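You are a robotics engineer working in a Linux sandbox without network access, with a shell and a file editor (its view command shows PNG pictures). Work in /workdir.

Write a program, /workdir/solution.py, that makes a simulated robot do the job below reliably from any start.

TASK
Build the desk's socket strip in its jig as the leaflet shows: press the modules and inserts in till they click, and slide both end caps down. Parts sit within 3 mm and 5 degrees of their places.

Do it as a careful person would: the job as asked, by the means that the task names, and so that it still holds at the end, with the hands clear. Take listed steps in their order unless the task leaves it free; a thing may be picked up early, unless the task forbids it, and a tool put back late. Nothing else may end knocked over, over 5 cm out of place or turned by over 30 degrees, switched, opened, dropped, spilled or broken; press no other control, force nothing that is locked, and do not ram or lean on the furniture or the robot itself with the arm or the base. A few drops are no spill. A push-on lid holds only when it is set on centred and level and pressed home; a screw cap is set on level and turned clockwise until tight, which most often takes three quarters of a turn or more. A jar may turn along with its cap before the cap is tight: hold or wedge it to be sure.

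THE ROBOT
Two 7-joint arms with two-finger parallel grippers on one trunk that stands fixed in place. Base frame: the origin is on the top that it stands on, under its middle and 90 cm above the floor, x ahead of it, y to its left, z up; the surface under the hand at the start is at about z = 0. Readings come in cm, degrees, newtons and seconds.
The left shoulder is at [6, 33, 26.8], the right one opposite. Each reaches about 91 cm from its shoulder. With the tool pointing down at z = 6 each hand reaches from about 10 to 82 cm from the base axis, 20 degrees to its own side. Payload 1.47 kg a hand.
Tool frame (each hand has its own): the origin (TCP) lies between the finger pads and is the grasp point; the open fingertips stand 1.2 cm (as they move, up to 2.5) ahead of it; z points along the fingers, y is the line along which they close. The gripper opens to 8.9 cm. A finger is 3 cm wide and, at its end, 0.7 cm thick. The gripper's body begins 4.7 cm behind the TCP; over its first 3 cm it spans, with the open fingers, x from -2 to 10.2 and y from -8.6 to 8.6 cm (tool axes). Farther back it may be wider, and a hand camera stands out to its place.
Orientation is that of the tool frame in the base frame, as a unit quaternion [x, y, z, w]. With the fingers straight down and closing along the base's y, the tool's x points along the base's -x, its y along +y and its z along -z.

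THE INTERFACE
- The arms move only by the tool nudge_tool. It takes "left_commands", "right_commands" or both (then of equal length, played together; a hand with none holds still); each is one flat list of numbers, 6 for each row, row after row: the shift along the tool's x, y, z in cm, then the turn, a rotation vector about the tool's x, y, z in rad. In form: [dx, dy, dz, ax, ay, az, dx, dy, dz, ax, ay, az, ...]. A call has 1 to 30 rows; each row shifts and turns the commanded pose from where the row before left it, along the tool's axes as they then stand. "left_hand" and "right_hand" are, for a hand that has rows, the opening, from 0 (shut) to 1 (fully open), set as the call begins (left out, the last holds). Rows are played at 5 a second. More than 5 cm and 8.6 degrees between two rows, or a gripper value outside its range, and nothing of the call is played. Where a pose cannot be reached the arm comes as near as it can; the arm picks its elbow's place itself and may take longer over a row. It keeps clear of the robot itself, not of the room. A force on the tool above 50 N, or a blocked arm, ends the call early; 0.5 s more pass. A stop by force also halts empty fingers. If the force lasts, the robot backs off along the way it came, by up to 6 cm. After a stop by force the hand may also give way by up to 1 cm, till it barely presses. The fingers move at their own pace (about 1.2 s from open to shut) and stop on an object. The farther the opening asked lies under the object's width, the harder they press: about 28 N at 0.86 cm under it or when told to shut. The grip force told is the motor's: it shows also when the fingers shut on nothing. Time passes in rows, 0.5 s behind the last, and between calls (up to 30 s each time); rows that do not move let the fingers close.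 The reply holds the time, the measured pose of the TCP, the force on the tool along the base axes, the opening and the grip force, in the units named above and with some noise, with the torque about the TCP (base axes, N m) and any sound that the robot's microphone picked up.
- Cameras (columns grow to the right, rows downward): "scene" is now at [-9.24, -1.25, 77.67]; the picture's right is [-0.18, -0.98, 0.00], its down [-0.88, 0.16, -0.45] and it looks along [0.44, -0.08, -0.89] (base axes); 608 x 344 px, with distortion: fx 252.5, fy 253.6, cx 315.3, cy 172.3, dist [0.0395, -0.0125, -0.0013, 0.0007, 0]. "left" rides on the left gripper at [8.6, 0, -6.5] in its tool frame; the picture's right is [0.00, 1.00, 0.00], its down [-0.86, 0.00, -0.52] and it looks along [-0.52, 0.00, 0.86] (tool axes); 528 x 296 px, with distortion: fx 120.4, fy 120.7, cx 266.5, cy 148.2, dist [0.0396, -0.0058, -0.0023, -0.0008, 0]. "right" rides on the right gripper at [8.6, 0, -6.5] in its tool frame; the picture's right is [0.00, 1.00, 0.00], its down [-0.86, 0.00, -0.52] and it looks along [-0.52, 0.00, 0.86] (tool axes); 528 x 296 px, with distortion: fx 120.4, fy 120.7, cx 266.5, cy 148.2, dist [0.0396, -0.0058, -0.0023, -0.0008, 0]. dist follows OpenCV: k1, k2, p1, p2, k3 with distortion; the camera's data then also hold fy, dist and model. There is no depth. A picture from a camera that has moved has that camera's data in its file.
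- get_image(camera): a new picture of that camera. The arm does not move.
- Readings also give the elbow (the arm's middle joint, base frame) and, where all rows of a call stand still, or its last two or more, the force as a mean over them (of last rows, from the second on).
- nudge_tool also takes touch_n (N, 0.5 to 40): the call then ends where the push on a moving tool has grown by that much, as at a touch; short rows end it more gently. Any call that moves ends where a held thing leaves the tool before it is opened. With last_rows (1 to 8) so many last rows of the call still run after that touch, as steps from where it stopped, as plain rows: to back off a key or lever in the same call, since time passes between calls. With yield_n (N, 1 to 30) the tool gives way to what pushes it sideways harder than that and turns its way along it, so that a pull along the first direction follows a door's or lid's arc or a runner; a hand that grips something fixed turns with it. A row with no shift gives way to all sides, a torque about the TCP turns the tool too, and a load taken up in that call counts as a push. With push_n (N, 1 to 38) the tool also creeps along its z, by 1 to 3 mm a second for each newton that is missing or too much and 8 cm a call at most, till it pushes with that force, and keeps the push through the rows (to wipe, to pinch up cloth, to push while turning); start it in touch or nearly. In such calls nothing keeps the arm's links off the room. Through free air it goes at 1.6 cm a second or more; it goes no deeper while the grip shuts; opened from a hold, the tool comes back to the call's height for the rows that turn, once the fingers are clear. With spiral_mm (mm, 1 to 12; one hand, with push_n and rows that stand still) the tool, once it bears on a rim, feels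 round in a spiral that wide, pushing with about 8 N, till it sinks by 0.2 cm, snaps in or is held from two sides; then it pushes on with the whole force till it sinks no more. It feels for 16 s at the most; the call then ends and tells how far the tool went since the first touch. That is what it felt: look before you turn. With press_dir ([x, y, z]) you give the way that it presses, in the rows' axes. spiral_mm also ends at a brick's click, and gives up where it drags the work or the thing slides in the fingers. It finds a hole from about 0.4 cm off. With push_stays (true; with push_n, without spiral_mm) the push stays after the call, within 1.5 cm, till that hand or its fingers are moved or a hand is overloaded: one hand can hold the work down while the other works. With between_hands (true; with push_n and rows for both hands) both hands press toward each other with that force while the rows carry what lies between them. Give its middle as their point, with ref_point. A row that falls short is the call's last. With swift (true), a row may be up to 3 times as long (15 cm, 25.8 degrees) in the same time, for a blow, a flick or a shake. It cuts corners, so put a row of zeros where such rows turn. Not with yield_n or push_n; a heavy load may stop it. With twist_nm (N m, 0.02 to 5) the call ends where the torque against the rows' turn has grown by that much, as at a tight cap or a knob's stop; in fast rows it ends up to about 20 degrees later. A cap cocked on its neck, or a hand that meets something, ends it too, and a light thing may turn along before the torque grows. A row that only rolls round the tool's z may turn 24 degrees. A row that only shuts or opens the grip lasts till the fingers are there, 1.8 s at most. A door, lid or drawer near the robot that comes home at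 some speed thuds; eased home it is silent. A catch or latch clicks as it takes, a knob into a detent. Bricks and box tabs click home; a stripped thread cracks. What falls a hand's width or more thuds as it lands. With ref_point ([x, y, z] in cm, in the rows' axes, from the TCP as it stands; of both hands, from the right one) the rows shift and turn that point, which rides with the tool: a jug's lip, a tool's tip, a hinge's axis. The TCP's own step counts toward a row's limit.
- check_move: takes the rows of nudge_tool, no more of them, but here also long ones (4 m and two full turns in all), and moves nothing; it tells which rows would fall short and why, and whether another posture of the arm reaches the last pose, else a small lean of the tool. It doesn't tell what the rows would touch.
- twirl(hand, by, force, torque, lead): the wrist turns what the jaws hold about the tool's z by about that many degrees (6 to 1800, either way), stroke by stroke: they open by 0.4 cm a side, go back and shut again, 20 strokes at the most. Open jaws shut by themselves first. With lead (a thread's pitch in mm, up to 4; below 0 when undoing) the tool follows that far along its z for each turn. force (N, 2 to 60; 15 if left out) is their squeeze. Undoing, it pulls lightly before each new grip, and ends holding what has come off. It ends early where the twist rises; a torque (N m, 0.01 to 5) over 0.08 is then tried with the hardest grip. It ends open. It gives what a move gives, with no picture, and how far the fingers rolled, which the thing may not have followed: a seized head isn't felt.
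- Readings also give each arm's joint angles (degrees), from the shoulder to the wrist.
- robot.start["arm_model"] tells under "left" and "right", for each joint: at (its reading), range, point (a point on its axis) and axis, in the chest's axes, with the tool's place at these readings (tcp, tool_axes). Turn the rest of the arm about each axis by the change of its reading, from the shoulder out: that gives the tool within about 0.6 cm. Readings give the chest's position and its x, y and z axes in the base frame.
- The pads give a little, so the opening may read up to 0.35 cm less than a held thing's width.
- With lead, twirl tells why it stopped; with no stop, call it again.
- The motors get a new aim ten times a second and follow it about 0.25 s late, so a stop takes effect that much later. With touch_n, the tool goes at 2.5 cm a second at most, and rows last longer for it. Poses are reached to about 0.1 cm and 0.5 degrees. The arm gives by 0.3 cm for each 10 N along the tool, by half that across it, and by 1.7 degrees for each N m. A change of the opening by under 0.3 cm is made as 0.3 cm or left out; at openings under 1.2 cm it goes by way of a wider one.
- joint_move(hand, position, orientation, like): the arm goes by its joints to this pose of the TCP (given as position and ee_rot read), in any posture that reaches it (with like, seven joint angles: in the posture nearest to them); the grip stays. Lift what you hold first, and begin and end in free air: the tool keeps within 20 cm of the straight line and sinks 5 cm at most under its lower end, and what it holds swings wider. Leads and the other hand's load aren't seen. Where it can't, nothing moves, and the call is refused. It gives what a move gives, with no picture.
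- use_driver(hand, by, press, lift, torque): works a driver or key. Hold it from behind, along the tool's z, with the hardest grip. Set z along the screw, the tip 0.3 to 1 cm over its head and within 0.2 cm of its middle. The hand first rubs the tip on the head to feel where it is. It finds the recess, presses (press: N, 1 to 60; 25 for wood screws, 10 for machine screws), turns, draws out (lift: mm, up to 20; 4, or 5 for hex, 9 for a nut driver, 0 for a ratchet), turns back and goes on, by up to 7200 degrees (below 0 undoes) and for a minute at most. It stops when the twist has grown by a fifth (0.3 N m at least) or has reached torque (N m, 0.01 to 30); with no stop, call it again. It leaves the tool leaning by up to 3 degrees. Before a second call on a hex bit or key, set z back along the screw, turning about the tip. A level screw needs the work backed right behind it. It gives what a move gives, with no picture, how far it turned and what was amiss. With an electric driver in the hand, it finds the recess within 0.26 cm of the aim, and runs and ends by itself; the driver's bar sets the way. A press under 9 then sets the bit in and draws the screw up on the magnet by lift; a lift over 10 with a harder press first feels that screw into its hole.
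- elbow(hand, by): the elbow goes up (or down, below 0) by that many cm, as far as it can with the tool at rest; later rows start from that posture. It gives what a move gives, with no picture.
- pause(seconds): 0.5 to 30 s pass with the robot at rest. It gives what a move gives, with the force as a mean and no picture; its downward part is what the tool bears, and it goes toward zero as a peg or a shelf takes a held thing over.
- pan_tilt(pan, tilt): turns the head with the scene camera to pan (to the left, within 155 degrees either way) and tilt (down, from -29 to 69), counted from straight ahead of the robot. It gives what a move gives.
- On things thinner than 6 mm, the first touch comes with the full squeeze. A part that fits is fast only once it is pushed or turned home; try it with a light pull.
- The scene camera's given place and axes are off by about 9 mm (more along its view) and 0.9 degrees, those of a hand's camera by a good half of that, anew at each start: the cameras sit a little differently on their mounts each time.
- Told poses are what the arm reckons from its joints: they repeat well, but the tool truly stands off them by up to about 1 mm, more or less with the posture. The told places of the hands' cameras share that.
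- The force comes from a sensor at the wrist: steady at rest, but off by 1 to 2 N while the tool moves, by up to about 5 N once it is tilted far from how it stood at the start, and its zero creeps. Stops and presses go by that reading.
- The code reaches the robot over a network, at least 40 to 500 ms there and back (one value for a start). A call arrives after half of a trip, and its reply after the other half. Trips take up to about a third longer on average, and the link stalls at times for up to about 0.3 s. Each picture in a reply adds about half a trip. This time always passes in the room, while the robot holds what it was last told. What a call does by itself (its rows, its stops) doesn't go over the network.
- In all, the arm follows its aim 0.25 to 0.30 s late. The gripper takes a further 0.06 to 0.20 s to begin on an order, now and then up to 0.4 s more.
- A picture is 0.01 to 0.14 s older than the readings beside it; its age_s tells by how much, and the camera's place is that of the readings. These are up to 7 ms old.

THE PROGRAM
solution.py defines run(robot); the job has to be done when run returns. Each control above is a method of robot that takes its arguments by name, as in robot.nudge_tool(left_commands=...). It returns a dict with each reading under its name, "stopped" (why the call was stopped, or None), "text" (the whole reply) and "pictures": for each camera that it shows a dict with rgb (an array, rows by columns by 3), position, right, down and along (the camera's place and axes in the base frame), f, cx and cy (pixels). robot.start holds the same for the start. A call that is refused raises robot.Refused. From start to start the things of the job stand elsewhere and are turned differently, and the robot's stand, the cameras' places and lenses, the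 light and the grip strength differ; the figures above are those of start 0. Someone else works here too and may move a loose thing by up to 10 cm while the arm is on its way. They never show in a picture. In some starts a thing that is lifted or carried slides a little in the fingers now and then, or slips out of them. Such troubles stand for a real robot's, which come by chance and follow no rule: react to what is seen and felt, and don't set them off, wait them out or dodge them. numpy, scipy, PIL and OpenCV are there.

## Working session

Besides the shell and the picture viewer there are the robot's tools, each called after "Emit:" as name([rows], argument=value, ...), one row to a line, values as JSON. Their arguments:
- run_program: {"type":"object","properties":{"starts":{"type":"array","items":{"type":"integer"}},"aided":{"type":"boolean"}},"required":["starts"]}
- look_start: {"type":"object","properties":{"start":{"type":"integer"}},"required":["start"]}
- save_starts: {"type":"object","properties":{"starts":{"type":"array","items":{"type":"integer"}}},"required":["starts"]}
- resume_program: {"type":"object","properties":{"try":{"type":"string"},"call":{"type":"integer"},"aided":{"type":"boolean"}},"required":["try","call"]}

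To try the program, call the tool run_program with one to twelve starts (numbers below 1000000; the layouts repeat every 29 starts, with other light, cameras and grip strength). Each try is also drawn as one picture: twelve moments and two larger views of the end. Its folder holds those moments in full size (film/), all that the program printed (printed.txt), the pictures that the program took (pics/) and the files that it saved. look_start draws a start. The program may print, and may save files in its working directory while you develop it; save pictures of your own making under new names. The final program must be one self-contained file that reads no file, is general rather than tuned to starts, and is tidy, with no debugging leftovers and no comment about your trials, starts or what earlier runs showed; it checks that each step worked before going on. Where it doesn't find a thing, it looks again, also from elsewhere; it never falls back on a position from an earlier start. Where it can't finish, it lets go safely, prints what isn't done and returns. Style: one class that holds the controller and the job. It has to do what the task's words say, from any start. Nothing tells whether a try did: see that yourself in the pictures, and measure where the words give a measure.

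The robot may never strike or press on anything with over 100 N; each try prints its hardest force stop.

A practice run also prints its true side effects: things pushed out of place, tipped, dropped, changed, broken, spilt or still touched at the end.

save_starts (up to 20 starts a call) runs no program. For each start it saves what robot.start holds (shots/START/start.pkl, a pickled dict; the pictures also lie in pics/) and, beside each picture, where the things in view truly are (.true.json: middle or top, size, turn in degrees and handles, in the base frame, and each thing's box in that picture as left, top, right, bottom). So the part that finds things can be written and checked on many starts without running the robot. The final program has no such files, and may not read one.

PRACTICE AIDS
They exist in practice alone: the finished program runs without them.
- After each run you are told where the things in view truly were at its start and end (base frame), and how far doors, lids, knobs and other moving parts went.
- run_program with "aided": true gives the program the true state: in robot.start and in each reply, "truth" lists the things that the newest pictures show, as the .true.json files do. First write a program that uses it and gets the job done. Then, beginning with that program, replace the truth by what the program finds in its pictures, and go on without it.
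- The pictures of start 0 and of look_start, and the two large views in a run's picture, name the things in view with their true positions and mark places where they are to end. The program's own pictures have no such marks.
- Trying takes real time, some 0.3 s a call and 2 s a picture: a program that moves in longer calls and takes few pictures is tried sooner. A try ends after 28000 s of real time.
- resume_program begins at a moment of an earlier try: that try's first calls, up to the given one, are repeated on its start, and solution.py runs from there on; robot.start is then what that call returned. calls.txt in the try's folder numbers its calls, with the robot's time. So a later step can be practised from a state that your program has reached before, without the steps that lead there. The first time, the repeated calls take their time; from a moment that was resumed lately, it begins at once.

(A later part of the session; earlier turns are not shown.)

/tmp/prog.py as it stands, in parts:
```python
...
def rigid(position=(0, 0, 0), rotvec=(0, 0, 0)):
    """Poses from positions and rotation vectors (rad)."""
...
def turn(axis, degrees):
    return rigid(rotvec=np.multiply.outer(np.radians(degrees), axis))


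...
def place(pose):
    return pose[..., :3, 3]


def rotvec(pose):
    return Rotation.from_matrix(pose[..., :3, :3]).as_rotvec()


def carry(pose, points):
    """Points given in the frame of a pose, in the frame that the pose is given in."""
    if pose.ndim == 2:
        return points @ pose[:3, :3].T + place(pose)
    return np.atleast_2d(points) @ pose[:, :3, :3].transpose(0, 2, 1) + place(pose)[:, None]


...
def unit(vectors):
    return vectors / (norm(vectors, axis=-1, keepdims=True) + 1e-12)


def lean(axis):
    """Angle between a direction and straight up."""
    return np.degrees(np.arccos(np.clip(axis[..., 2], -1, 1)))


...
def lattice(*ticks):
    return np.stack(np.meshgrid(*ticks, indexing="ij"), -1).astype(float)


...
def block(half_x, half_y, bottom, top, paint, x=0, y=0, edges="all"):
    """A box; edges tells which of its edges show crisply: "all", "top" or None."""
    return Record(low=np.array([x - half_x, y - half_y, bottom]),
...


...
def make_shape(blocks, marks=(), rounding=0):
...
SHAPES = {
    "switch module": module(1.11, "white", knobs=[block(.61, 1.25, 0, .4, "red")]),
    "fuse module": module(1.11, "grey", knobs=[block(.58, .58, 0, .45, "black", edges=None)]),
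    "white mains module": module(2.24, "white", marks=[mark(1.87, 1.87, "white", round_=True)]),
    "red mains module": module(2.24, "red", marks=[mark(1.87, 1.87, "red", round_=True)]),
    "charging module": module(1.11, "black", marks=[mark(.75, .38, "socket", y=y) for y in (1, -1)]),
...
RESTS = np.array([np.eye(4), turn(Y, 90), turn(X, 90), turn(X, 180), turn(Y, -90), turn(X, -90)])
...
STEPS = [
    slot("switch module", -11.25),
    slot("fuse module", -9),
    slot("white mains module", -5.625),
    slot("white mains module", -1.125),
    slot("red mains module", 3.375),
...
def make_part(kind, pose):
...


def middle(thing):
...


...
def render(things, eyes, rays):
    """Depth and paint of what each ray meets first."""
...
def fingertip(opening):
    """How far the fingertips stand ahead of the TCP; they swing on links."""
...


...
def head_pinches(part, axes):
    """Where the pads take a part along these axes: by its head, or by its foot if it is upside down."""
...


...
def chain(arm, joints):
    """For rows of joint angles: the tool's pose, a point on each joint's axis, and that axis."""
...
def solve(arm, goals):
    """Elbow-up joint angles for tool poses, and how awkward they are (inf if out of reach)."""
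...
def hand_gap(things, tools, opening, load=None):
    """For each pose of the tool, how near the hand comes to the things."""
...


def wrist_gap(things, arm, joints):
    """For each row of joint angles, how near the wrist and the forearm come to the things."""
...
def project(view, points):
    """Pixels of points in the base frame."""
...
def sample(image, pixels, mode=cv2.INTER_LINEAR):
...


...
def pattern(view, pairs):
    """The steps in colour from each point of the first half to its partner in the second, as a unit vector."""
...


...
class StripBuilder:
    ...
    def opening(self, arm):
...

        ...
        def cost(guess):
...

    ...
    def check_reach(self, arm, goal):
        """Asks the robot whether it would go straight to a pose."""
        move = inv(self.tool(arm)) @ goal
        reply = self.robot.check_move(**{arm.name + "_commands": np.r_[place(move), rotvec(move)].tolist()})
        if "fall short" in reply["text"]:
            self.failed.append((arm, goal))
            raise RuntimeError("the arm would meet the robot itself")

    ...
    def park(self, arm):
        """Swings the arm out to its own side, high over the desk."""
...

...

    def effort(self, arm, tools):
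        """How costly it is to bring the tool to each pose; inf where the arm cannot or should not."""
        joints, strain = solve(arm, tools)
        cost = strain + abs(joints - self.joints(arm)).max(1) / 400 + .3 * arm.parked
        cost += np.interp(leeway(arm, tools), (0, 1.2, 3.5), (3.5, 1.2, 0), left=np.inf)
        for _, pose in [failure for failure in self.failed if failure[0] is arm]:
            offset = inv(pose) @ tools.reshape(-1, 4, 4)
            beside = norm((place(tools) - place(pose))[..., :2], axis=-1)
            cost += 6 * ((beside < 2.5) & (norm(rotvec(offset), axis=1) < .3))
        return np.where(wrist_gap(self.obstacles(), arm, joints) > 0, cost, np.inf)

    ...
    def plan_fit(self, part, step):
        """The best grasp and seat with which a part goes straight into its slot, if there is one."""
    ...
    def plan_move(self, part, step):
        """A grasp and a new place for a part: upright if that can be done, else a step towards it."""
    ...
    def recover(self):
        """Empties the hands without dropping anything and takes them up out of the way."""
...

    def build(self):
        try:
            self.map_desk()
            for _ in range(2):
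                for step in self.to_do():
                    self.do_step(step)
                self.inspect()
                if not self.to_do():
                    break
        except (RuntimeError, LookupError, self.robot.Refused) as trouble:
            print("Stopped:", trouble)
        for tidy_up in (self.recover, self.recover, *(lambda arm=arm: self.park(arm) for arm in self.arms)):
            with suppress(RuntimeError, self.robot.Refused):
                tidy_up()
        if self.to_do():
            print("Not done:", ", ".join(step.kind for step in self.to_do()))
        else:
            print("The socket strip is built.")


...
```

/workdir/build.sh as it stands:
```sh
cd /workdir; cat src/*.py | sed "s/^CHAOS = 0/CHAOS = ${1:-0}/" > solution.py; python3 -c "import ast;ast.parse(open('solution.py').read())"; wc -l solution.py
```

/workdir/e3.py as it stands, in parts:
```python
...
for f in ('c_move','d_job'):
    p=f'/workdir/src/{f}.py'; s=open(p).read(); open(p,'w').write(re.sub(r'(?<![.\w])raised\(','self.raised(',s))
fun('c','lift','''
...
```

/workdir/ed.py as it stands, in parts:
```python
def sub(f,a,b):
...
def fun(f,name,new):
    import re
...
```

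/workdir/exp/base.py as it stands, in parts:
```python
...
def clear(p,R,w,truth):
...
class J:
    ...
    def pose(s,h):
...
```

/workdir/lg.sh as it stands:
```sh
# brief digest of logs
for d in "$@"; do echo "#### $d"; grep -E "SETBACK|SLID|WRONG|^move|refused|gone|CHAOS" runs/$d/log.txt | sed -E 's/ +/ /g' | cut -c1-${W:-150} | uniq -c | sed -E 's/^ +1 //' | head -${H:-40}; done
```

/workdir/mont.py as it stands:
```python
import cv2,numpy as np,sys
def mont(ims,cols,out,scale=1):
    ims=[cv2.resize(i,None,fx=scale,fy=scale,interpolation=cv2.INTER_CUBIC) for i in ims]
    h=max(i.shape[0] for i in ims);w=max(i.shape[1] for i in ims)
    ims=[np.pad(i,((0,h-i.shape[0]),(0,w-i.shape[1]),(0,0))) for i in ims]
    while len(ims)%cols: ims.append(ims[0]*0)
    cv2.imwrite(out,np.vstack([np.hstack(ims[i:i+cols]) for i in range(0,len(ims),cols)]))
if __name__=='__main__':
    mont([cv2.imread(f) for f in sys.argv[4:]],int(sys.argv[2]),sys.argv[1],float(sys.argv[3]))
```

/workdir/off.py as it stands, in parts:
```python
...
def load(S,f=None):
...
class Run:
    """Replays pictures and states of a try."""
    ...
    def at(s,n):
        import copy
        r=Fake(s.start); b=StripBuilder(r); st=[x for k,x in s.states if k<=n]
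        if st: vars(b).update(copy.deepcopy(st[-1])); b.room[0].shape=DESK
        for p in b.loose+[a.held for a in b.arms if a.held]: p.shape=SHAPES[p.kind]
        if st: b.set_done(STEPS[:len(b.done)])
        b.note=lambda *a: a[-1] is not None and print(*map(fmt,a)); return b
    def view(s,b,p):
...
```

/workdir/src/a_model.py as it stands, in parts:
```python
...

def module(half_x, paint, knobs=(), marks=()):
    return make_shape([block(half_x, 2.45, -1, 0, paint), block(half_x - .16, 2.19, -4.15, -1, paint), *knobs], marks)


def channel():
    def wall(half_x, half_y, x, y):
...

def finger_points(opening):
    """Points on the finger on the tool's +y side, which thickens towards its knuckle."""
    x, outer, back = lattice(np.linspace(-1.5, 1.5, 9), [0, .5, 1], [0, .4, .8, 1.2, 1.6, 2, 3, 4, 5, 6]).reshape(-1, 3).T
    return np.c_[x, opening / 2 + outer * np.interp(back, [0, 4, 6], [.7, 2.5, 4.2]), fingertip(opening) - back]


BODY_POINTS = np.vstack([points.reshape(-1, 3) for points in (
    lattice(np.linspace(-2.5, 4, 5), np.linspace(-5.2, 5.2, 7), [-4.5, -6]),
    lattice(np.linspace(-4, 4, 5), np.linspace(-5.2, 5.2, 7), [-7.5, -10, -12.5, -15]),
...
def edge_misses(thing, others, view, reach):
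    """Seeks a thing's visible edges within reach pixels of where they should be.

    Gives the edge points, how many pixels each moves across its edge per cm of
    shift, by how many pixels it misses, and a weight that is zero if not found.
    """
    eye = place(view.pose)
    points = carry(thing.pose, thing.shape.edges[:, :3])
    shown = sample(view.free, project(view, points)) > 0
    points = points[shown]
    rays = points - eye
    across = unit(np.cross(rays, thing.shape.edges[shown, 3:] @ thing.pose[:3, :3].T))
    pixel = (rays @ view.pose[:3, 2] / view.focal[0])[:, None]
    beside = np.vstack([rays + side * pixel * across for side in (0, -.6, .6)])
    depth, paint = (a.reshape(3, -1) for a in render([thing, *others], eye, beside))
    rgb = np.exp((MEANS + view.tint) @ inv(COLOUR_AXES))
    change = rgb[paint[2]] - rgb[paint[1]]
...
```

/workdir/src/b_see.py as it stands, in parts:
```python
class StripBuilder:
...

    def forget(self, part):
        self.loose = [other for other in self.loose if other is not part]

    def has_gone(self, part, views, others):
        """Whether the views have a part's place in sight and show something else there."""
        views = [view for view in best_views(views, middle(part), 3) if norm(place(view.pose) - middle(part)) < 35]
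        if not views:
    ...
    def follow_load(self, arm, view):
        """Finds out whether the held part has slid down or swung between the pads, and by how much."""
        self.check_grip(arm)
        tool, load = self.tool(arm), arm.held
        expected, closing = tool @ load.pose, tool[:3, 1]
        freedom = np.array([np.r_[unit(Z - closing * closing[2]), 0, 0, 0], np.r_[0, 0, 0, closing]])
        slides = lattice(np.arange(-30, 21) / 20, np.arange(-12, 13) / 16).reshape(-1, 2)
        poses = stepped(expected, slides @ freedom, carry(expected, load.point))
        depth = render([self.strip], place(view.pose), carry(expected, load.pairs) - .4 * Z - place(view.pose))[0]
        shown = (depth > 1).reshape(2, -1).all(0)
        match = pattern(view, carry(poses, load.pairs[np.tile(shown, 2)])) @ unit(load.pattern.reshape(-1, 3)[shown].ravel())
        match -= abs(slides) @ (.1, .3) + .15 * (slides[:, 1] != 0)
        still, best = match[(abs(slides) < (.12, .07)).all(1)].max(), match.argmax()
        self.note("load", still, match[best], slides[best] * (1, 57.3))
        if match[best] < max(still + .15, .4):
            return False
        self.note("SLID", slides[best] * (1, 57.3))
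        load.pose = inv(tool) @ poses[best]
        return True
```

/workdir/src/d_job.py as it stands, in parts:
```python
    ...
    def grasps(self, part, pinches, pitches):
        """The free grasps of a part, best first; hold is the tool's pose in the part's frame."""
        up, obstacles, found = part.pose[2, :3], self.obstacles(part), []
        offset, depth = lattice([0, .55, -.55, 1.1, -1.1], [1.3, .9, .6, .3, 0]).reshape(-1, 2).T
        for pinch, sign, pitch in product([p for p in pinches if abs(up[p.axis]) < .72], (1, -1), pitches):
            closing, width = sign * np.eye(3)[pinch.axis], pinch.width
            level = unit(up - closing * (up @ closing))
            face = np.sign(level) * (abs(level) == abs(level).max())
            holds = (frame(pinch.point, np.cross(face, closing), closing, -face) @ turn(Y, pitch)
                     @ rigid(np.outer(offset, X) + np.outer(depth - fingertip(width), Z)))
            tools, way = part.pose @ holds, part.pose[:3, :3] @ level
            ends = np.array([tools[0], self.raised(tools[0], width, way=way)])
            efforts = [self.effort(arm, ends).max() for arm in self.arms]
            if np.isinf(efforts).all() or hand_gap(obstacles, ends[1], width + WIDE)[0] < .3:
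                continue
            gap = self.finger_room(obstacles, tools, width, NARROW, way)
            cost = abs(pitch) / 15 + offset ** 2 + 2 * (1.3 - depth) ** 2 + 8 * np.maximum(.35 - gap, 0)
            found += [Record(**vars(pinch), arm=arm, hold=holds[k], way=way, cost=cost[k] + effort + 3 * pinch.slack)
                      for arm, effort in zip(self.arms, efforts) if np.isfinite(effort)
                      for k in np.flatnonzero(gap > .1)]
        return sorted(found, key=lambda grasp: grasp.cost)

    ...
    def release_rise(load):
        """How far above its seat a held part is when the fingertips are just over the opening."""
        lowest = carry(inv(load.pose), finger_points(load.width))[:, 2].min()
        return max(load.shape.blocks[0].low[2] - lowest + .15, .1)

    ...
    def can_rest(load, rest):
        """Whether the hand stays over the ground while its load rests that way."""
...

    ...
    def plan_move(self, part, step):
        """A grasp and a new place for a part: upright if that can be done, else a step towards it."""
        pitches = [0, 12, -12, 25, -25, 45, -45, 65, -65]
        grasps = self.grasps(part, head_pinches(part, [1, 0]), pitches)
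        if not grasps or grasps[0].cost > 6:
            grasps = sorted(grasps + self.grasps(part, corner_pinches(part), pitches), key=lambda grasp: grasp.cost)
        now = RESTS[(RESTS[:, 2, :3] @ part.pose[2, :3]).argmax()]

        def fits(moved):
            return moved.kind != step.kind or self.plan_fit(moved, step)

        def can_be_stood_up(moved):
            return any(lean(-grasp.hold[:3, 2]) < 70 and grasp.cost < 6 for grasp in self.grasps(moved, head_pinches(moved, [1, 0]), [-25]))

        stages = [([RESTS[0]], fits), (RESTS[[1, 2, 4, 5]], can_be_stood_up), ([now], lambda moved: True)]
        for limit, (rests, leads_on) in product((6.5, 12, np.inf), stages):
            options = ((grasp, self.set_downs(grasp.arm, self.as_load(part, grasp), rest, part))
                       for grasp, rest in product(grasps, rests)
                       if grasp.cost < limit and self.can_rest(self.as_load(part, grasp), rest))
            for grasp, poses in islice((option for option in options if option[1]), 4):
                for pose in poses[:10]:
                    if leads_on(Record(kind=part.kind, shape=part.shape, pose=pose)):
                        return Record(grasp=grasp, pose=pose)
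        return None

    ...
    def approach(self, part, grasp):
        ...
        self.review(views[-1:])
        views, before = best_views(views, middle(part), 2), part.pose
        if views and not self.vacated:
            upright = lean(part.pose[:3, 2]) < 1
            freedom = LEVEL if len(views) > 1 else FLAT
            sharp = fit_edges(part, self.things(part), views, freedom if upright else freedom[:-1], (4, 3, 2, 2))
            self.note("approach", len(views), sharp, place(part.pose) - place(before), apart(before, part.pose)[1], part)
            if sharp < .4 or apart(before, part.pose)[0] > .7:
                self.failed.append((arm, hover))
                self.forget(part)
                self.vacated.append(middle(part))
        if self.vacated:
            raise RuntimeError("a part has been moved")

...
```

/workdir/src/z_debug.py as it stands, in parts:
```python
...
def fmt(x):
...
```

View /tmp/o.png

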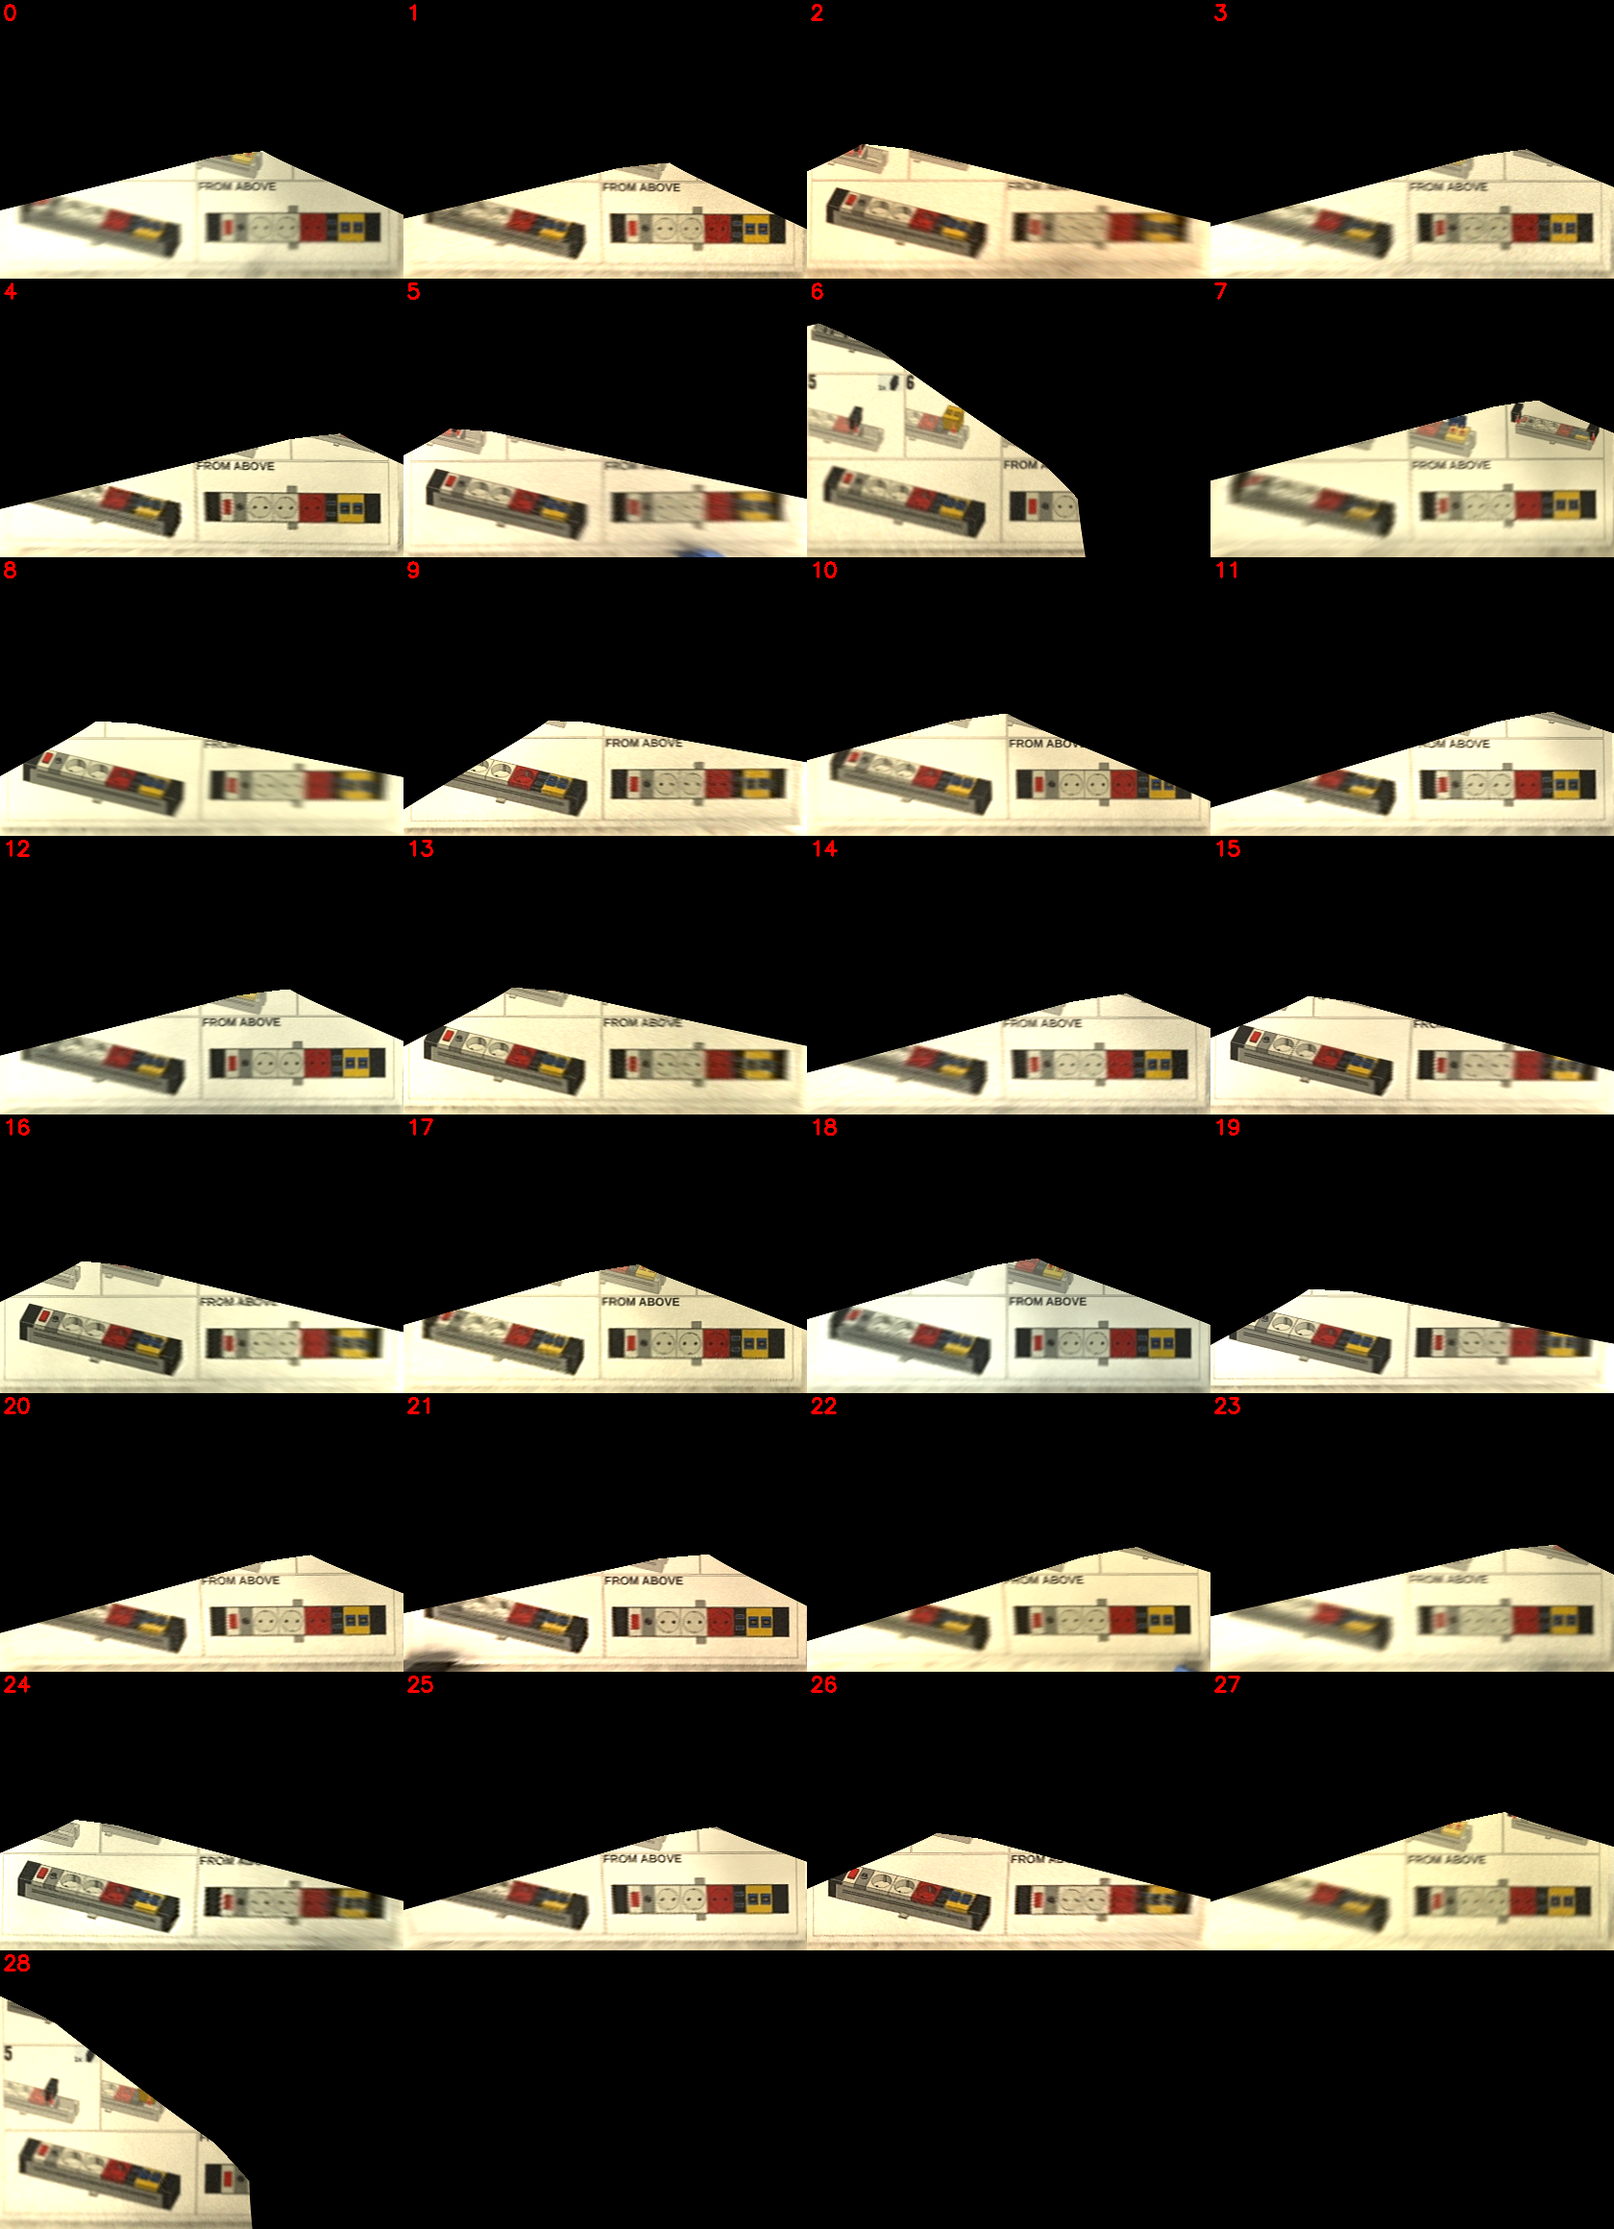

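```bash
cd /workdir && awk 'length>116 {print FILENAME":"FNR": "$0}' src/[a-d]*.py; python3 -m pyflakes --version; grep -n "self.note" src/[a-d]*.py | cut -c1-110
```

```text
src/a_model.py:183:     return make_shape([block(half_x, 2.45, -1, 0, paint), block(half_x - .16, 2.19, -4.15, -1, paint), *knobs], marks)
src/a_model.py:344:     x, outer, back = lattice(np.linspace(-1.5, 1.5, 9), [0, .5, 1], [0, .4, .8, 1.2, 1.6, 2, 3, 4, 5, 6]).reshape(-1, 3).T
src/a_model.py:490:     miss = offsets[best + 2] + np.clip(.25 * (before - after) / np.minimum(before - 2 * top + after, -1e-6), -.5, .5)
src/b_see.py:234:         self.note(centre, part and overlap(part, others), part and part.area / len(views) / part.shape.radius ** 2, part)
src/b_see.py:237:         return part if part.sharp > .47 and part.gain / part.area > np.interp(part.sharp, (.5, .75), (1, .45)) else None
src/b_see.py:347:         inside = cv2.erode(sample(view.free, project(view, eye + rays)) * (depth < 999), np.ones((3, 7)))[:, 1:-1] > 0
src/b_see.py:361:         match = pattern(view, carry(poses, load.pairs[np.tile(shown, 2)])) @ unit(load.pattern.reshape(-1, 3)[shown].ravel())
src/c_move.py:48:         joints = np.vstack([np.linspace(a, b, int(abs(b - a).max() / 4) + 2) for a, b in zip(postures, postures[1:])])
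src/c_move.py:51:         gaps = np.c_[hand_gap(tall, chain(arm, joints)[0], self.opening(arm), arm.held), wrist_gap(tall, arm, joints)]
src/c_move.py:57:             self.reading = self.robot.joint_move(hand=arm.name, position=place(goal).tolist(), like=posture.tolist(),
src/d_job.py:21:             found += [Record(**vars(pinch), arm=arm, hold=holds[k], way=way, cost=cost[k] + effort + 3 * pinch.slack)
src/d_job.py:50:             options = [(grasp, seat) for grasp in self.grasps(part, head_pinches(part, [1]), pitches) for seat in step.poses]
src/d_job.py:110:             return any(lean(-grasp.hold[:3, 2]) < 70 and grasp.cost < 6 for grasp in self.grasps(moved, head_pinches(moved, [1, 0]), [-25]))
src/d_job.py:139:         usable &= (norm(place(others - hover), axis=1) > 4) & (abs(solve(arm, others)[0] - solve(arm, hover)[0]).max(1) < 60)
src/d_job.py:153:             self.note("approach", len(views), sharp, place(part.pose) - place(before), apart(before, part.pose)[1], part)
src/d_job.py:315:                 rests = sorted((rest for rest in RESTS if self.can_rest(arm.held, rest)), key=lambda rest: -rest[2, :3] @ up)
src/d_job.py:374:         parts = [Record(kind=step.kind, shape=SHAPES[step.kind], pose=self.strip.pose @ step.poses[0]) for step in self.done]
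src/b_see.py:234:        self.note(centre, part and overlap(part, others), part and part.area / len(views) / p
src/b_see.py:306:            self.note("fallen?", merit[cluster].sum())
src/b_see.py:322:        self.note("gone?", part.kind, suits, area) if suits < .7 and area > 1 else 0
src/b_see.py:335:        self.note("strip", sharp, place(self.strip.pose))
src/b_see.py:364:        self.note("load", still, match[best], slides[best] * (1, 57.3))
src/b_see.py:367:        self.note("SLID", slides[best] * (1, 57.3))
src/c_move.py:61:            self.note("refused", place(goal), length, angle)
src/d_job.py:153:            self.note("approach", len(views), sharp, place(part.pose) - place(before), apart(
src/d_job.py:243:            self.note("entered", step.entry - rise(), place(self.tool(arm)) - place(tool_at(r
src/d_job.py:259:        self.note("groove", caught, apart(start, self.tool(arm))[0])
src/d_job.py:291:            self.note("pressed", force, proud, self.clicks - clicks)
src/d_job.py:327:        self.note("part", part)
src/d_job.py:332:            self.note("fit", plan)
src/d_job.py:339:                    self.note("move", other, plan)
src/d_job.py:366:                self.note("SETBACK", setback)
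python3.13: No module named pyflakes
```

```bash
cd /workdir && cp -r src /tmp/src_before && python3 - <<'E'
from ed import *
fun('a','module','''
def module(half_x, paint, knobs=(), marks=()):
    head, body = block(half_x, 2.45, -1, 0, paint), block(half_x - .16, 2.19, -4.15, -1, paint)
    return make_shape([head, body, *knobs], marks)
''')
fun('a','finger_points','''
def finger_points(opening):
    """Points on the finger on the tool's +y side, which thickens towards its knuckle."""
    behind_tip = [0, .4, .8, 1.2, 1.6, 2, 3, 4, 5, 6]
    x, outer, back = lattice(np.linspace(-1.5, 1.5, 9), [0, .5, 1], behind_tip).reshape(-1, 3).T
    thickness = np.interp(back, [0, 4, 6], [.7, 2.5, 4.2])
    return np.c_[x, opening / 2 + outer * thickness, fingertip(opening) - back]
''')
sub('a','''    miss = offsets[best + 2] + np.clip(.25 * (before - after) / np.minimum(before - 2 * top + after, -1e-6), -.5, .5)
''','''    curvature = np.minimum(before - 2 * top + after, -1e-6)
    miss = offsets[best + 2] + np.clip(.25 * (before - after) / curvature, -.5, .5)
''')
sub('b','''        return part if part.sharp > .47 and part.gain / part.area > np.interp(part.sharp, (.5, .75), (1, .45)) else None
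''','''        needed = np.interp(part.sharp, (.5, .75), (1, .45))
        return part if part.sharp > .47 and part.gain / part.area > needed else None
''')
sub('b','''        inside = cv2.erode(sample(view.free, project(view, eye + rays)) * (depth < 999), np.ones((3, 7)))[:, 1:-1] > 0
''','''        shown = sample(view.free, project(view, eye + rays)) * (depth < 999)
        inside = cv2.erode(shown, np.ones((3, 7)))[:, 1:-1] > 0
''')
sub('b','''        depth = render([self.strip], place(view.pose), carry(expected, load.pairs) - .4 * Z - place(view.pose))[0]
''','''        eye = place(view.pose)
        depth = render([self.strip], eye, carry(expected, load.pairs) - .4 * Z - eye)[0]
''')
sub('b','''load.pairs[np.tile(shown, 2)])) @ unit(load.pattern.reshape(-1, 3)[shown].ravel())''','''load.pairs[np.tile(shown, 2)])) @ unit(load.pattern[shown].ravel())''')
sub('c','''        joints = np.vstack([np.linspace(a, b, int(abs(b - a).max() / 4) + 2) for a, b in zip(postures, postures[1:])])
''','''        joints = np.vstack([np.linspace(start, end, int(abs(end - start).max() / 4) + 2)
                            for start, end in zip(postures, postures[1:])])
''')
sub('c','''        gaps = np.c_[hand_gap(tall, chain(arm, joints)[0], self.opening(arm), arm.held), wrist_gap(tall, arm, joints)]
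''','''        tools = chain(arm, joints)[0]
        gaps = np.c_[hand_gap(tall, tools, self.opening(arm), arm.held), wrist_gap(tall, arm, joints)]
''')
sub('c','''        try:
            self.reading = self.robot.joint_move(hand=arm.name, position=place(goal).tolist(), like=posture.tolist(),
                                                 orientation=Rotation.from_matrix(goal[:3, :3]).as_quat().tolist())
''','''        orientation = Rotation.from_matrix(goal[:3, :3]).as_quat()
        try:
            self.reading = self.robot.joint_move(hand=arm.name, position=place(goal).tolist(),
                                                 orientation=orientation.tolist(), like=posture.tolist())
''')
sub('d','''            cost = abs(pitch) / 15 + offset ** 2 + 2 * (1.3 - depth) ** 2 + 8 * np.maximum(.35 - gap, 0)
            found += [Record(**vars(pinch), arm=arm, hold=holds[k], way=way, cost=cost[k] + effort + 3 * pinch.slack)
''','''            cost = abs(pitch) / 15 + offset ** 2 + 2 * (1.3 - depth) ** 2
            cost += 8 * np.maximum(.35 - gap, 0) + 3 * pinch.slack
            found += [Record(**vars(pinch), arm=arm, hold=holds[k], way=way, cost=cost[k] + effort)
''')
sub('d','''            options = [(grasp, seat) for grasp in self.grasps(part, head_pinches(part, [1]), pitches) for seat in step.poses]
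            for arm in self.arms:
                own = [(grasp, seat) for grasp, seat in options if grasp.arm is arm]
''','''            grasps = self.grasps(part, head_pinches(part, [1]), pitches)
            for arm in self.arms:
                own = [(grasp, seat) for grasp, seat in product(grasps, step.poses) if grasp.arm is arm]
''')
sub('d','''            return any(lean(-grasp.hold[:3, 2]) < 70 and grasp.cost < 6 for grasp in self.grasps(moved, head_pinches(moved, [1, 0]), [-25]))
''','''            return any(lean(-grasp.hold[:3, 2]) < 70 and grasp.cost < 6
                       for grasp in self.grasps(moved, head_pinches(moved, [1, 0]), [-25]))
''')
sub('d','leads_on(Record(kind=part.kind, shape=part.shape, pose=pose))','leads_on(make_part(part.kind, pose))')
sub('d','''[Record(kind=step.kind, shape=SHAPES[step.kind], pose=self.strip.pose @ step.poses[0]) for step in self.done]''','''[make_part(step.kind, self.strip.pose @ step.poses[0]) for step in self.done]''')
sub('d','''        usable &= (norm(place(others - hover), axis=1) > 4) & (abs(solve(arm, others)[0] - solve(arm, hover)[0]).max(1) < 60)
''','''        usable &= norm(place(others) - place(hover), axis=1) > 4
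        usable &= abs(solve(arm, others)[0] - solve(arm, hover)[0]).max(1) < 60
''')
sub('d','''                rests = sorted((rest for rest in RESTS if self.can_rest(arm.held, rest)), key=lambda rest: -rest[2, :3] @ up)
''','''                rests = [rest for rest in RESTS[np.argsort(-RESTS[:, 2, :3] @ up)] if self.can_rest(arm.held, rest)]
''')
# forget() always goes together with noting the place
fun('b','forget','''
    def forget(self, part):
        """Gives up what is known of a part, but for the place at which to look for it first."""
        self.loose = [other for other in self.loose if other is not part]
        self.vacated.append(middle(part))
''')
import re
for f in ('b_see','d_job'):
    p=f'/workdir/src/{f}.py'; s=open(p).read()
    s,n=re.subn(r'( +self\.forget\(part\)\n) +self\.vacated\.append\(middle\(part\)\)\n',r'\1',s); print(f,n,s.count('self.forget(')); open(p,'w').write(s)
sub('d','''                self.failed.append((arm, hover))
                self.forget(part)
        if self.vacated:
''','''                self.forget(part)
        if self.vacated:
            self.failed.append((arm, hover))
''')
E
grep -n "forget(" src/*.py; sed -n '/def approach/,/def pick/p' src/d_job.py
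```

```text
b_see 1 1
d_job 5 5
src/b_see.py:313:    def forget(self, part):
src/b_see.py:331:            self.forget(part)
src/d_job.py:158:                self.forget(part)
src/d_job.py:177:                self.forget(part)
src/d_job.py:182:        self.forget(part)
src/d_job.py:329:            self.forget(part)
src/d_job.py:342:            self.forget(part)
    def approach(self, part, grasp):
        """Comes over a part and measures it from two places with the hand turned as for the grasp."""
        arm = grasp.arm
        self.make_room_for(arm)
        self.set_fingers(arm, max(grasp.width + WIDE, 5))
        hover = self.raised(part.pose @ grasp.hold, grasp.width, way=grasp.way)
        ahead = (middle(part) - place(hover @ arm.camera)) * (1, 1, 0)
        aside = unit(hover[:3, 1] * (1, 1, 0))
        others = rigid(np.array([ahead, .6 * ahead, 6 * aside, -6 * aside]) + Z) @ hover
        usable = (self.effort(arm, others) < 4) & (hand_gap(self.obstacles(), others, self.opening(arm)) > 1.5)
        usable &= norm(place(others) - place(hover), axis=1) > 4
        usable &= abs(solve(arm, others)[0] - solve(arm, hover)[0]).max(1) < 60
        views = []
        for tool in others[usable][:1]:
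            with suppress(RuntimeError):
                self.travel(arm, tool)
                views.append(self.snap(arm))
        self.travel(arm, hover)
        views.append(self.snap(arm))
        self.review(views[-1:])
        views, before = best_views(views, middle(part), 2), part.pose
        if views and not self.vacated:
            upright = lean(part.pose[:3, 2]) < 1
            freedom = LEVEL if len(views) > 1 else FLAT
            sharp = fit_edges(part, self.things(part), views, freedom if upright else freedom[:-1], (4, 3, 2, 2))
            self.note("approach", len(views), sharp, place(part.pose) - place(before), apart(before, part.pose)[1], part)
            if sharp < .4 or apart(before, part.pose)[0] > .7:
                self.forget(part)
        if self.vacated:
            self.failed.append((arm, hover))
            raise RuntimeError("a part has been moved")

    def pick(self, part, grasp):
```

```bash
cd /workdir && python3 - <<'E'
from ed import *
import re
sub('d','self.failed.append((arm, hover))','self.avoid(arm, hover, penalty=1.5)')
for f in ('c_move','d_job'):
    p=f'/workdir/src/{f}.py'; s=open(p).read(); print(s.count('self.failed.append((arm, goal))')); open(p,'w').write(s.replace('self.failed.append((arm, goal))','self.avoid(arm, goal)'))
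sub('c','''    def effort(self, arm, tools):''','''    def avoid(self, arm, tool, penalty=6):
        """Makes a pose that did not work out costlier, so that the next plan differs."""
        self.failed.append(Record(arm=arm, tool=tool, penalty=penalty))

    def effort(self, arm, tools):''')
sub('c','''        for _, pose in [failure for failure in self.failed if failure[0] is arm]:
            offset = inv(pose) @ tools.reshape(-1, 4, 4)
            beside = norm((place(tools) - place(pose))[..., :2], axis=-1)
            cost += 6 * ((beside < 2.5) & (norm(rotvec(offset), axis=1) < .3))
''','''        for failure in self.failed:
            beside = norm((place(tools) - place(failure.tool))[..., :2], axis=-1)
            turned = norm(rotvec(inv(failure.tool) @ tools), axis=-1)
            cost += failure.penalty * ((failure.arm is arm) & (beside < 2.5) & (turned < .3))
''')
sub('d','''        except (RuntimeError, LookupError, self.robot.Refused) as trouble:
            print("Stopped:", trouble)
        for tidy_up in (self.recover, self.recover, *(lambda arm=arm: self.park(arm) for arm in self.arms)):
            with suppress(RuntimeError, self.robot.Refused):
                tidy_up()
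''','''        except Exception as trouble:
            print("Stopped:", trouble)
        self.withdraw()
''')
sub('d','''    def build(self):''','''    def withdraw(self):
        """Puts down whatever is still held and takes both hands clear."""
        for _ in range(3):
            with suppress(RuntimeError, self.robot.Refused):
                self.recover()
            for arm in self.arms:
                if not arm.held:
                    with suppress(RuntimeError, self.robot.Refused):
                        self.park(arm)

    def build(self):''')
E
sed -i 's/if st: b.set_done(STEPS\[:len(b.done)\])/if st: b.set_done(STEPS[:len(b.done)]); b.failed=[Record(arm=f[0],tool=f[1],penalty=6) if isinstance(f,tuple) else f for f in b.failed]/' off.py
cat > t25.py <<'E'
from off import *
R=Run('015_start158'); b=R.at(326)
p=make_part('end cap', rigid((14.54,25.66,3.17))@turn(Z,-70.9)@rigid(-SHAPES['end cap'].middle)); b.loose.append(p); b.wary=False
for g in b.grasps(p,head_pinches(p,[1,0]),[0,12,-12,25,-25,45,-45,65,-65])[:60:3]: print(fmt(Record(grasp=g)))
for k in range(6):
    pl=b.plan_fit(p,STEPS[9]) or b.plan_move(p,STEPS[9]); print(fmt(pl)); b.avoid(pl.grasp.arm,p.pose@pl.grasp.hold)
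E
python3 t25.py; grep -A1 "^part end cap" runs/012_start129/log.txt | cut -c1-220; bash lg.sh 012_start129
```

```text
3
1
right axis 1 cost 5.3/0.0 tip [-1.18  0.   -1.05] z [-0.91  0.   -0.42]
right axis 1 cost 5.6/0.0 tip [-0.82  0.   -0.88] z [-0.91  0.   -0.42]
right axis 1 cost 6.3/0.0 tip [-0.54  0.   -0.75] z [-0.91  0.   -0.42]
right axis 1 cost 6.6/0.0 tip [-0.31  0.   -1.25] z [-0.91  0.   -0.42]
right axis 1 cost 7.3/0.0 tip [-0.27  0.   -0.63] z [-0.91  0.   -0.42]
right axis 1 cost 7.5/0.0 tip [-1.01  0.    0.24] z [-0.91  0.   -0.42]
left axis 0 cost 7.7/0.0 tip [ 0.   -0.25 -1.53] z [ 0.   -0.71 -0.71]
right axis 0 cost 7.8/0.0 tip [-0.   -0.92 -1.42] z [-0.   -0.71 -0.71]
right axis 0 cost 8.1/0.0 tip [-0.   -0.53 -1.81] z [-0.   -0.71 -0.71]
left axis 0 cost 8.2/0.0 tip [-0.   -0.92 -1.42] z [-0.   -0.71 -0.71]
left axis 0 cost 8.4/0.0 tip [ 0.   -0.04 -1.31] z [ 0.   -0.71 -0.71]
right axis 0 cost 8.4/0.0 tip [-0.   -0.25 -1.53] z [-0.   -0.71 -0.71]
right axis 1 cost 8.5/0.0 tip [-0.74  0.    0.37] z [-0.91  0.   -0.42]
left axis 0 cost 8.5/0.0 tip [-0.   -0.64 -1.14] z [-0.   -0.71 -0.71]
right axis 1 cost 8.7/0.0 tip [-1.41  0.   -0.36] z [-0.71 -0.   -0.71]
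right axis 0 cost 8.8/0.0 tip [-0.   -0.42 -0.92] z [-0.   -0.71 -0.71]
right axis 1 cost 9.0/0.0 tip [-0.23  0.   -0.  ] z [-0.91  0.   -0.42]
right axis 0 cost 9.0/0.0 tip [-0.   -0.14 -2.2 ] z [-0.   -0.71 -0.71]
right axis 0 cost 9.1/0.0 tip [-0.   -0.81 -0.54] z [-0.   -0.71 -0.71]
right axis 0 cost 9.1/0.0 tip [ 0.   -0.42 -0.92] z [ 0.   -0.71 -0.71]
right axis 1 cost 5.3/0.0 tip [-1.18  0.   -1.05] z [-0.91  0.   -0.42] to [31.59 17.16  5.32] up [0. 0. 1.]
left axis 0 cost 7.1/0.0 tip [ 0.   -0.92 -1.42] z [ 0.   -0.71 -0.71] to [ 31.66 -16.84   5.32] up [0. 0. 1.]
right axis 1 cost 7.8/0.0 tip [-1.7  -0.   -0.64] z [-0.71 -0.   -0.71] to [ 31.66 -16.84   5.32] up [0. 0. 1.]
right axis 0 cost 7.8/0.0 tip [-0.   -0.92 -1.42] z [-0.   -0.71 -0.71] to [ 31.66 -16.84   5.32] up [0. 0. 1.]
right axis 0 cost 8.1/0.0 tip [ 0.   -0.92 -1.42] z [ 0.   -0.71 -0.71] to [ 31.66 -16.84   5.32] up [0. 0. 1.]
left axis 0 cost 8.2/0.0 tip [-0.   -0.92 -1.42] z [-0.   -0.71 -0.71] to [ 31.66 -16.84   5.32] up [0. 0. 1.]
part end cap [14.39 25.54  3.15] yaw -70.9 lean 0 g/a 3.9 su 0.97 sh 0.82
move end cap [14.39 25.54  3.15] yaw -70.9 lean 0 g/a 3.9 su 0.97 sh 0.82 left axis 0 cost 4.1/0.0 tip [ 0.   -0.92 -1.42] z [ 0.   -0.71 -0.71] to [ 31.46 -16.95   5.32] up [0. 0. 1.]
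--
part end cap [14.37 25.56  3.12] yaw -71.7 lean 0 g/a 3.9 su 0.97 sh 0.82
move end cap [14.37 25.56  3.12] yaw -71.7 lean 0 g/a 3.9 su 0.97 sh 0.82 right axis 0 cost 4.5/0.0 tip [-0.   -0.92 -1.42] z [-0.   -0.71 -0.71] to [ 31.46 -16.95   5.32] up [0. 0. 1.]
--
part end cap [14.37 25.56  3.12] yaw -71.7 lean 0 g/a 3.9 su 0.97 sh 0.82
move end cap [14.37 25.56  3.12] yaw -71.7 lean 0 g/a 3.9 su 0.97 sh 0.82 right axis 0 cost 4.4/0.0 tip [ 0.   -0.92 -1.42] z [ 0.   -0.71 -0.71] to [ 31.46 -16.95   5.32] up [0. 0. 1.]
--
part end cap [ 31.41 -16.81   3.2 ] yaw -20.0 lean 0 g/a 4.1 su 0.97 sh 0.82
fit right axis 1 cost 0.4/0.8 tip [ 0.  -0.  -1.8] z [ 0. -0. -1.]
--
part end cap [ 19.91 -26.8    3.11] yaw -23.1 lean 0 g/a 4.1 su 0.97 sh 0.80
fit left axis 1 cost 2.5/2.6 tip [-0.27 -0.   -1.77] z [-0.21 -0.   -0.98]
--
part end cap [ 19.91 -26.8    3.11] yaw -23.1 lean 0 g/a 4.1 su 0.97 sh 0.80
fit left axis 1 cost 2.7/4.1 tip [-0.27  0.   -1.77] z [-0.21  0.   -0.98]
--
part end cap [ 19.91 -26.8    3.11] yaw -23.1 lean 0 g/a 4.1 su 0.97 sh 0.80
move end cap [ 19.91 -26.8    3.11] yaw -23.1 lean 0 g/a 4.1 su 0.97 sh 0.80 left axis 0 cost 2.0/0.0 tip [-0.   -0.55 -1.68] z [-0.   -0.42 -0.91] to [ 31.46 -16.95   5.32] up [0. 0. 1.]
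--
part end cap [ 19.91 -26.8    3.11] yaw -23.1 lean 0 g/a 4.1 su 0.97 sh 0.80
move end cap [ 19.91 -26.8    3.11] yaw -23.1 lean 0 g/a 4.1 su 0.97 sh 0.80 left axis 0 cost 2.2/0.0 tip [ 0.   -0.55 -1.68] z [ 0.   -0.42 -0.91] to [ 31.46 -16.95   5.32] up [0. 0. 1.]
--
part end cap [ 31.43 -16.97   3.16] yaw 160.1 lean 0 g/a 3.9 su 0.95 sh 0.84
fit left axis 1 cost 0.2/1.0 tip [ 0.   0.  -1.8] z [ 0.  0. -1.]
#### 012_start129
gone? switch module 0.69 19.40
gone? network insert 0.69 5.66
gone? network module 0.01 31.66
SETBACK a part has been moved
move end cap [14.39 25.54 3.15] yaw -70.9 lean 0 g/a 3.9 su 0.97 sh 0.82 left axis 0 cost 4.1/0.0 tip [ 0. -0.92 -1.42] z [ 0. -0.71 -0.71] to [ 31.46
SETBACK the fingers did not get around the end cap
move end cap [14.37 25.56 3.12] yaw -71.7 lean 0 g/a 3.9 su 0.97 sh 0.82 right axis 0 cost 4.5/0.0 tip [-0. -0.92 -1.42] z [-0. -0.71 -0.71] to [ 31.4
refused [15.17 25.83 11.02] 6.11 0.27
SETBACK the arm was held up
move end cap [14.37 25.56 3.12] yaw -71.7 lean 0 g/a 3.9 su 0.97 sh 0.82 right axis 0 cost 4.4/0.0 tip [ 0. -0.92 -1.42] z [ 0. -0.71 -0.71] to [ 31.4
refused [ 20.09 -26.88 10.72] 6.05 0.22
SETBACK the arm was held up
refused [ 20.09 -26.88 10.72] 6.93 0.26
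SETBACK the arm was held up
move end cap [ 19.91 -26.8 3.11] yaw -23.1 lean 0 g/a 4.1 su 0.97 sh 0.80 left axis 0 cost 2.0/0.0 tip [-0. -0.55 -1.68] z [-0. -0.42 -0.91] to [ 31.4
refused [ 20.11 -26.34 11.09] 4.69 0.19
SETBACK the arm was held up
move end cap [ 19.91 -26.8 3.11] yaw -23.1 lean 0 g/a 4.1 su 0.97 sh 0.80 left axis 0 cost 2.2/0.0 tip [ 0. -0.55 -1.68] z [ 0. -0.42 -0.91] to [ 31.4
```

```bash
cd /workdir && bash build.sh
```

```text
1686 solution.py
```

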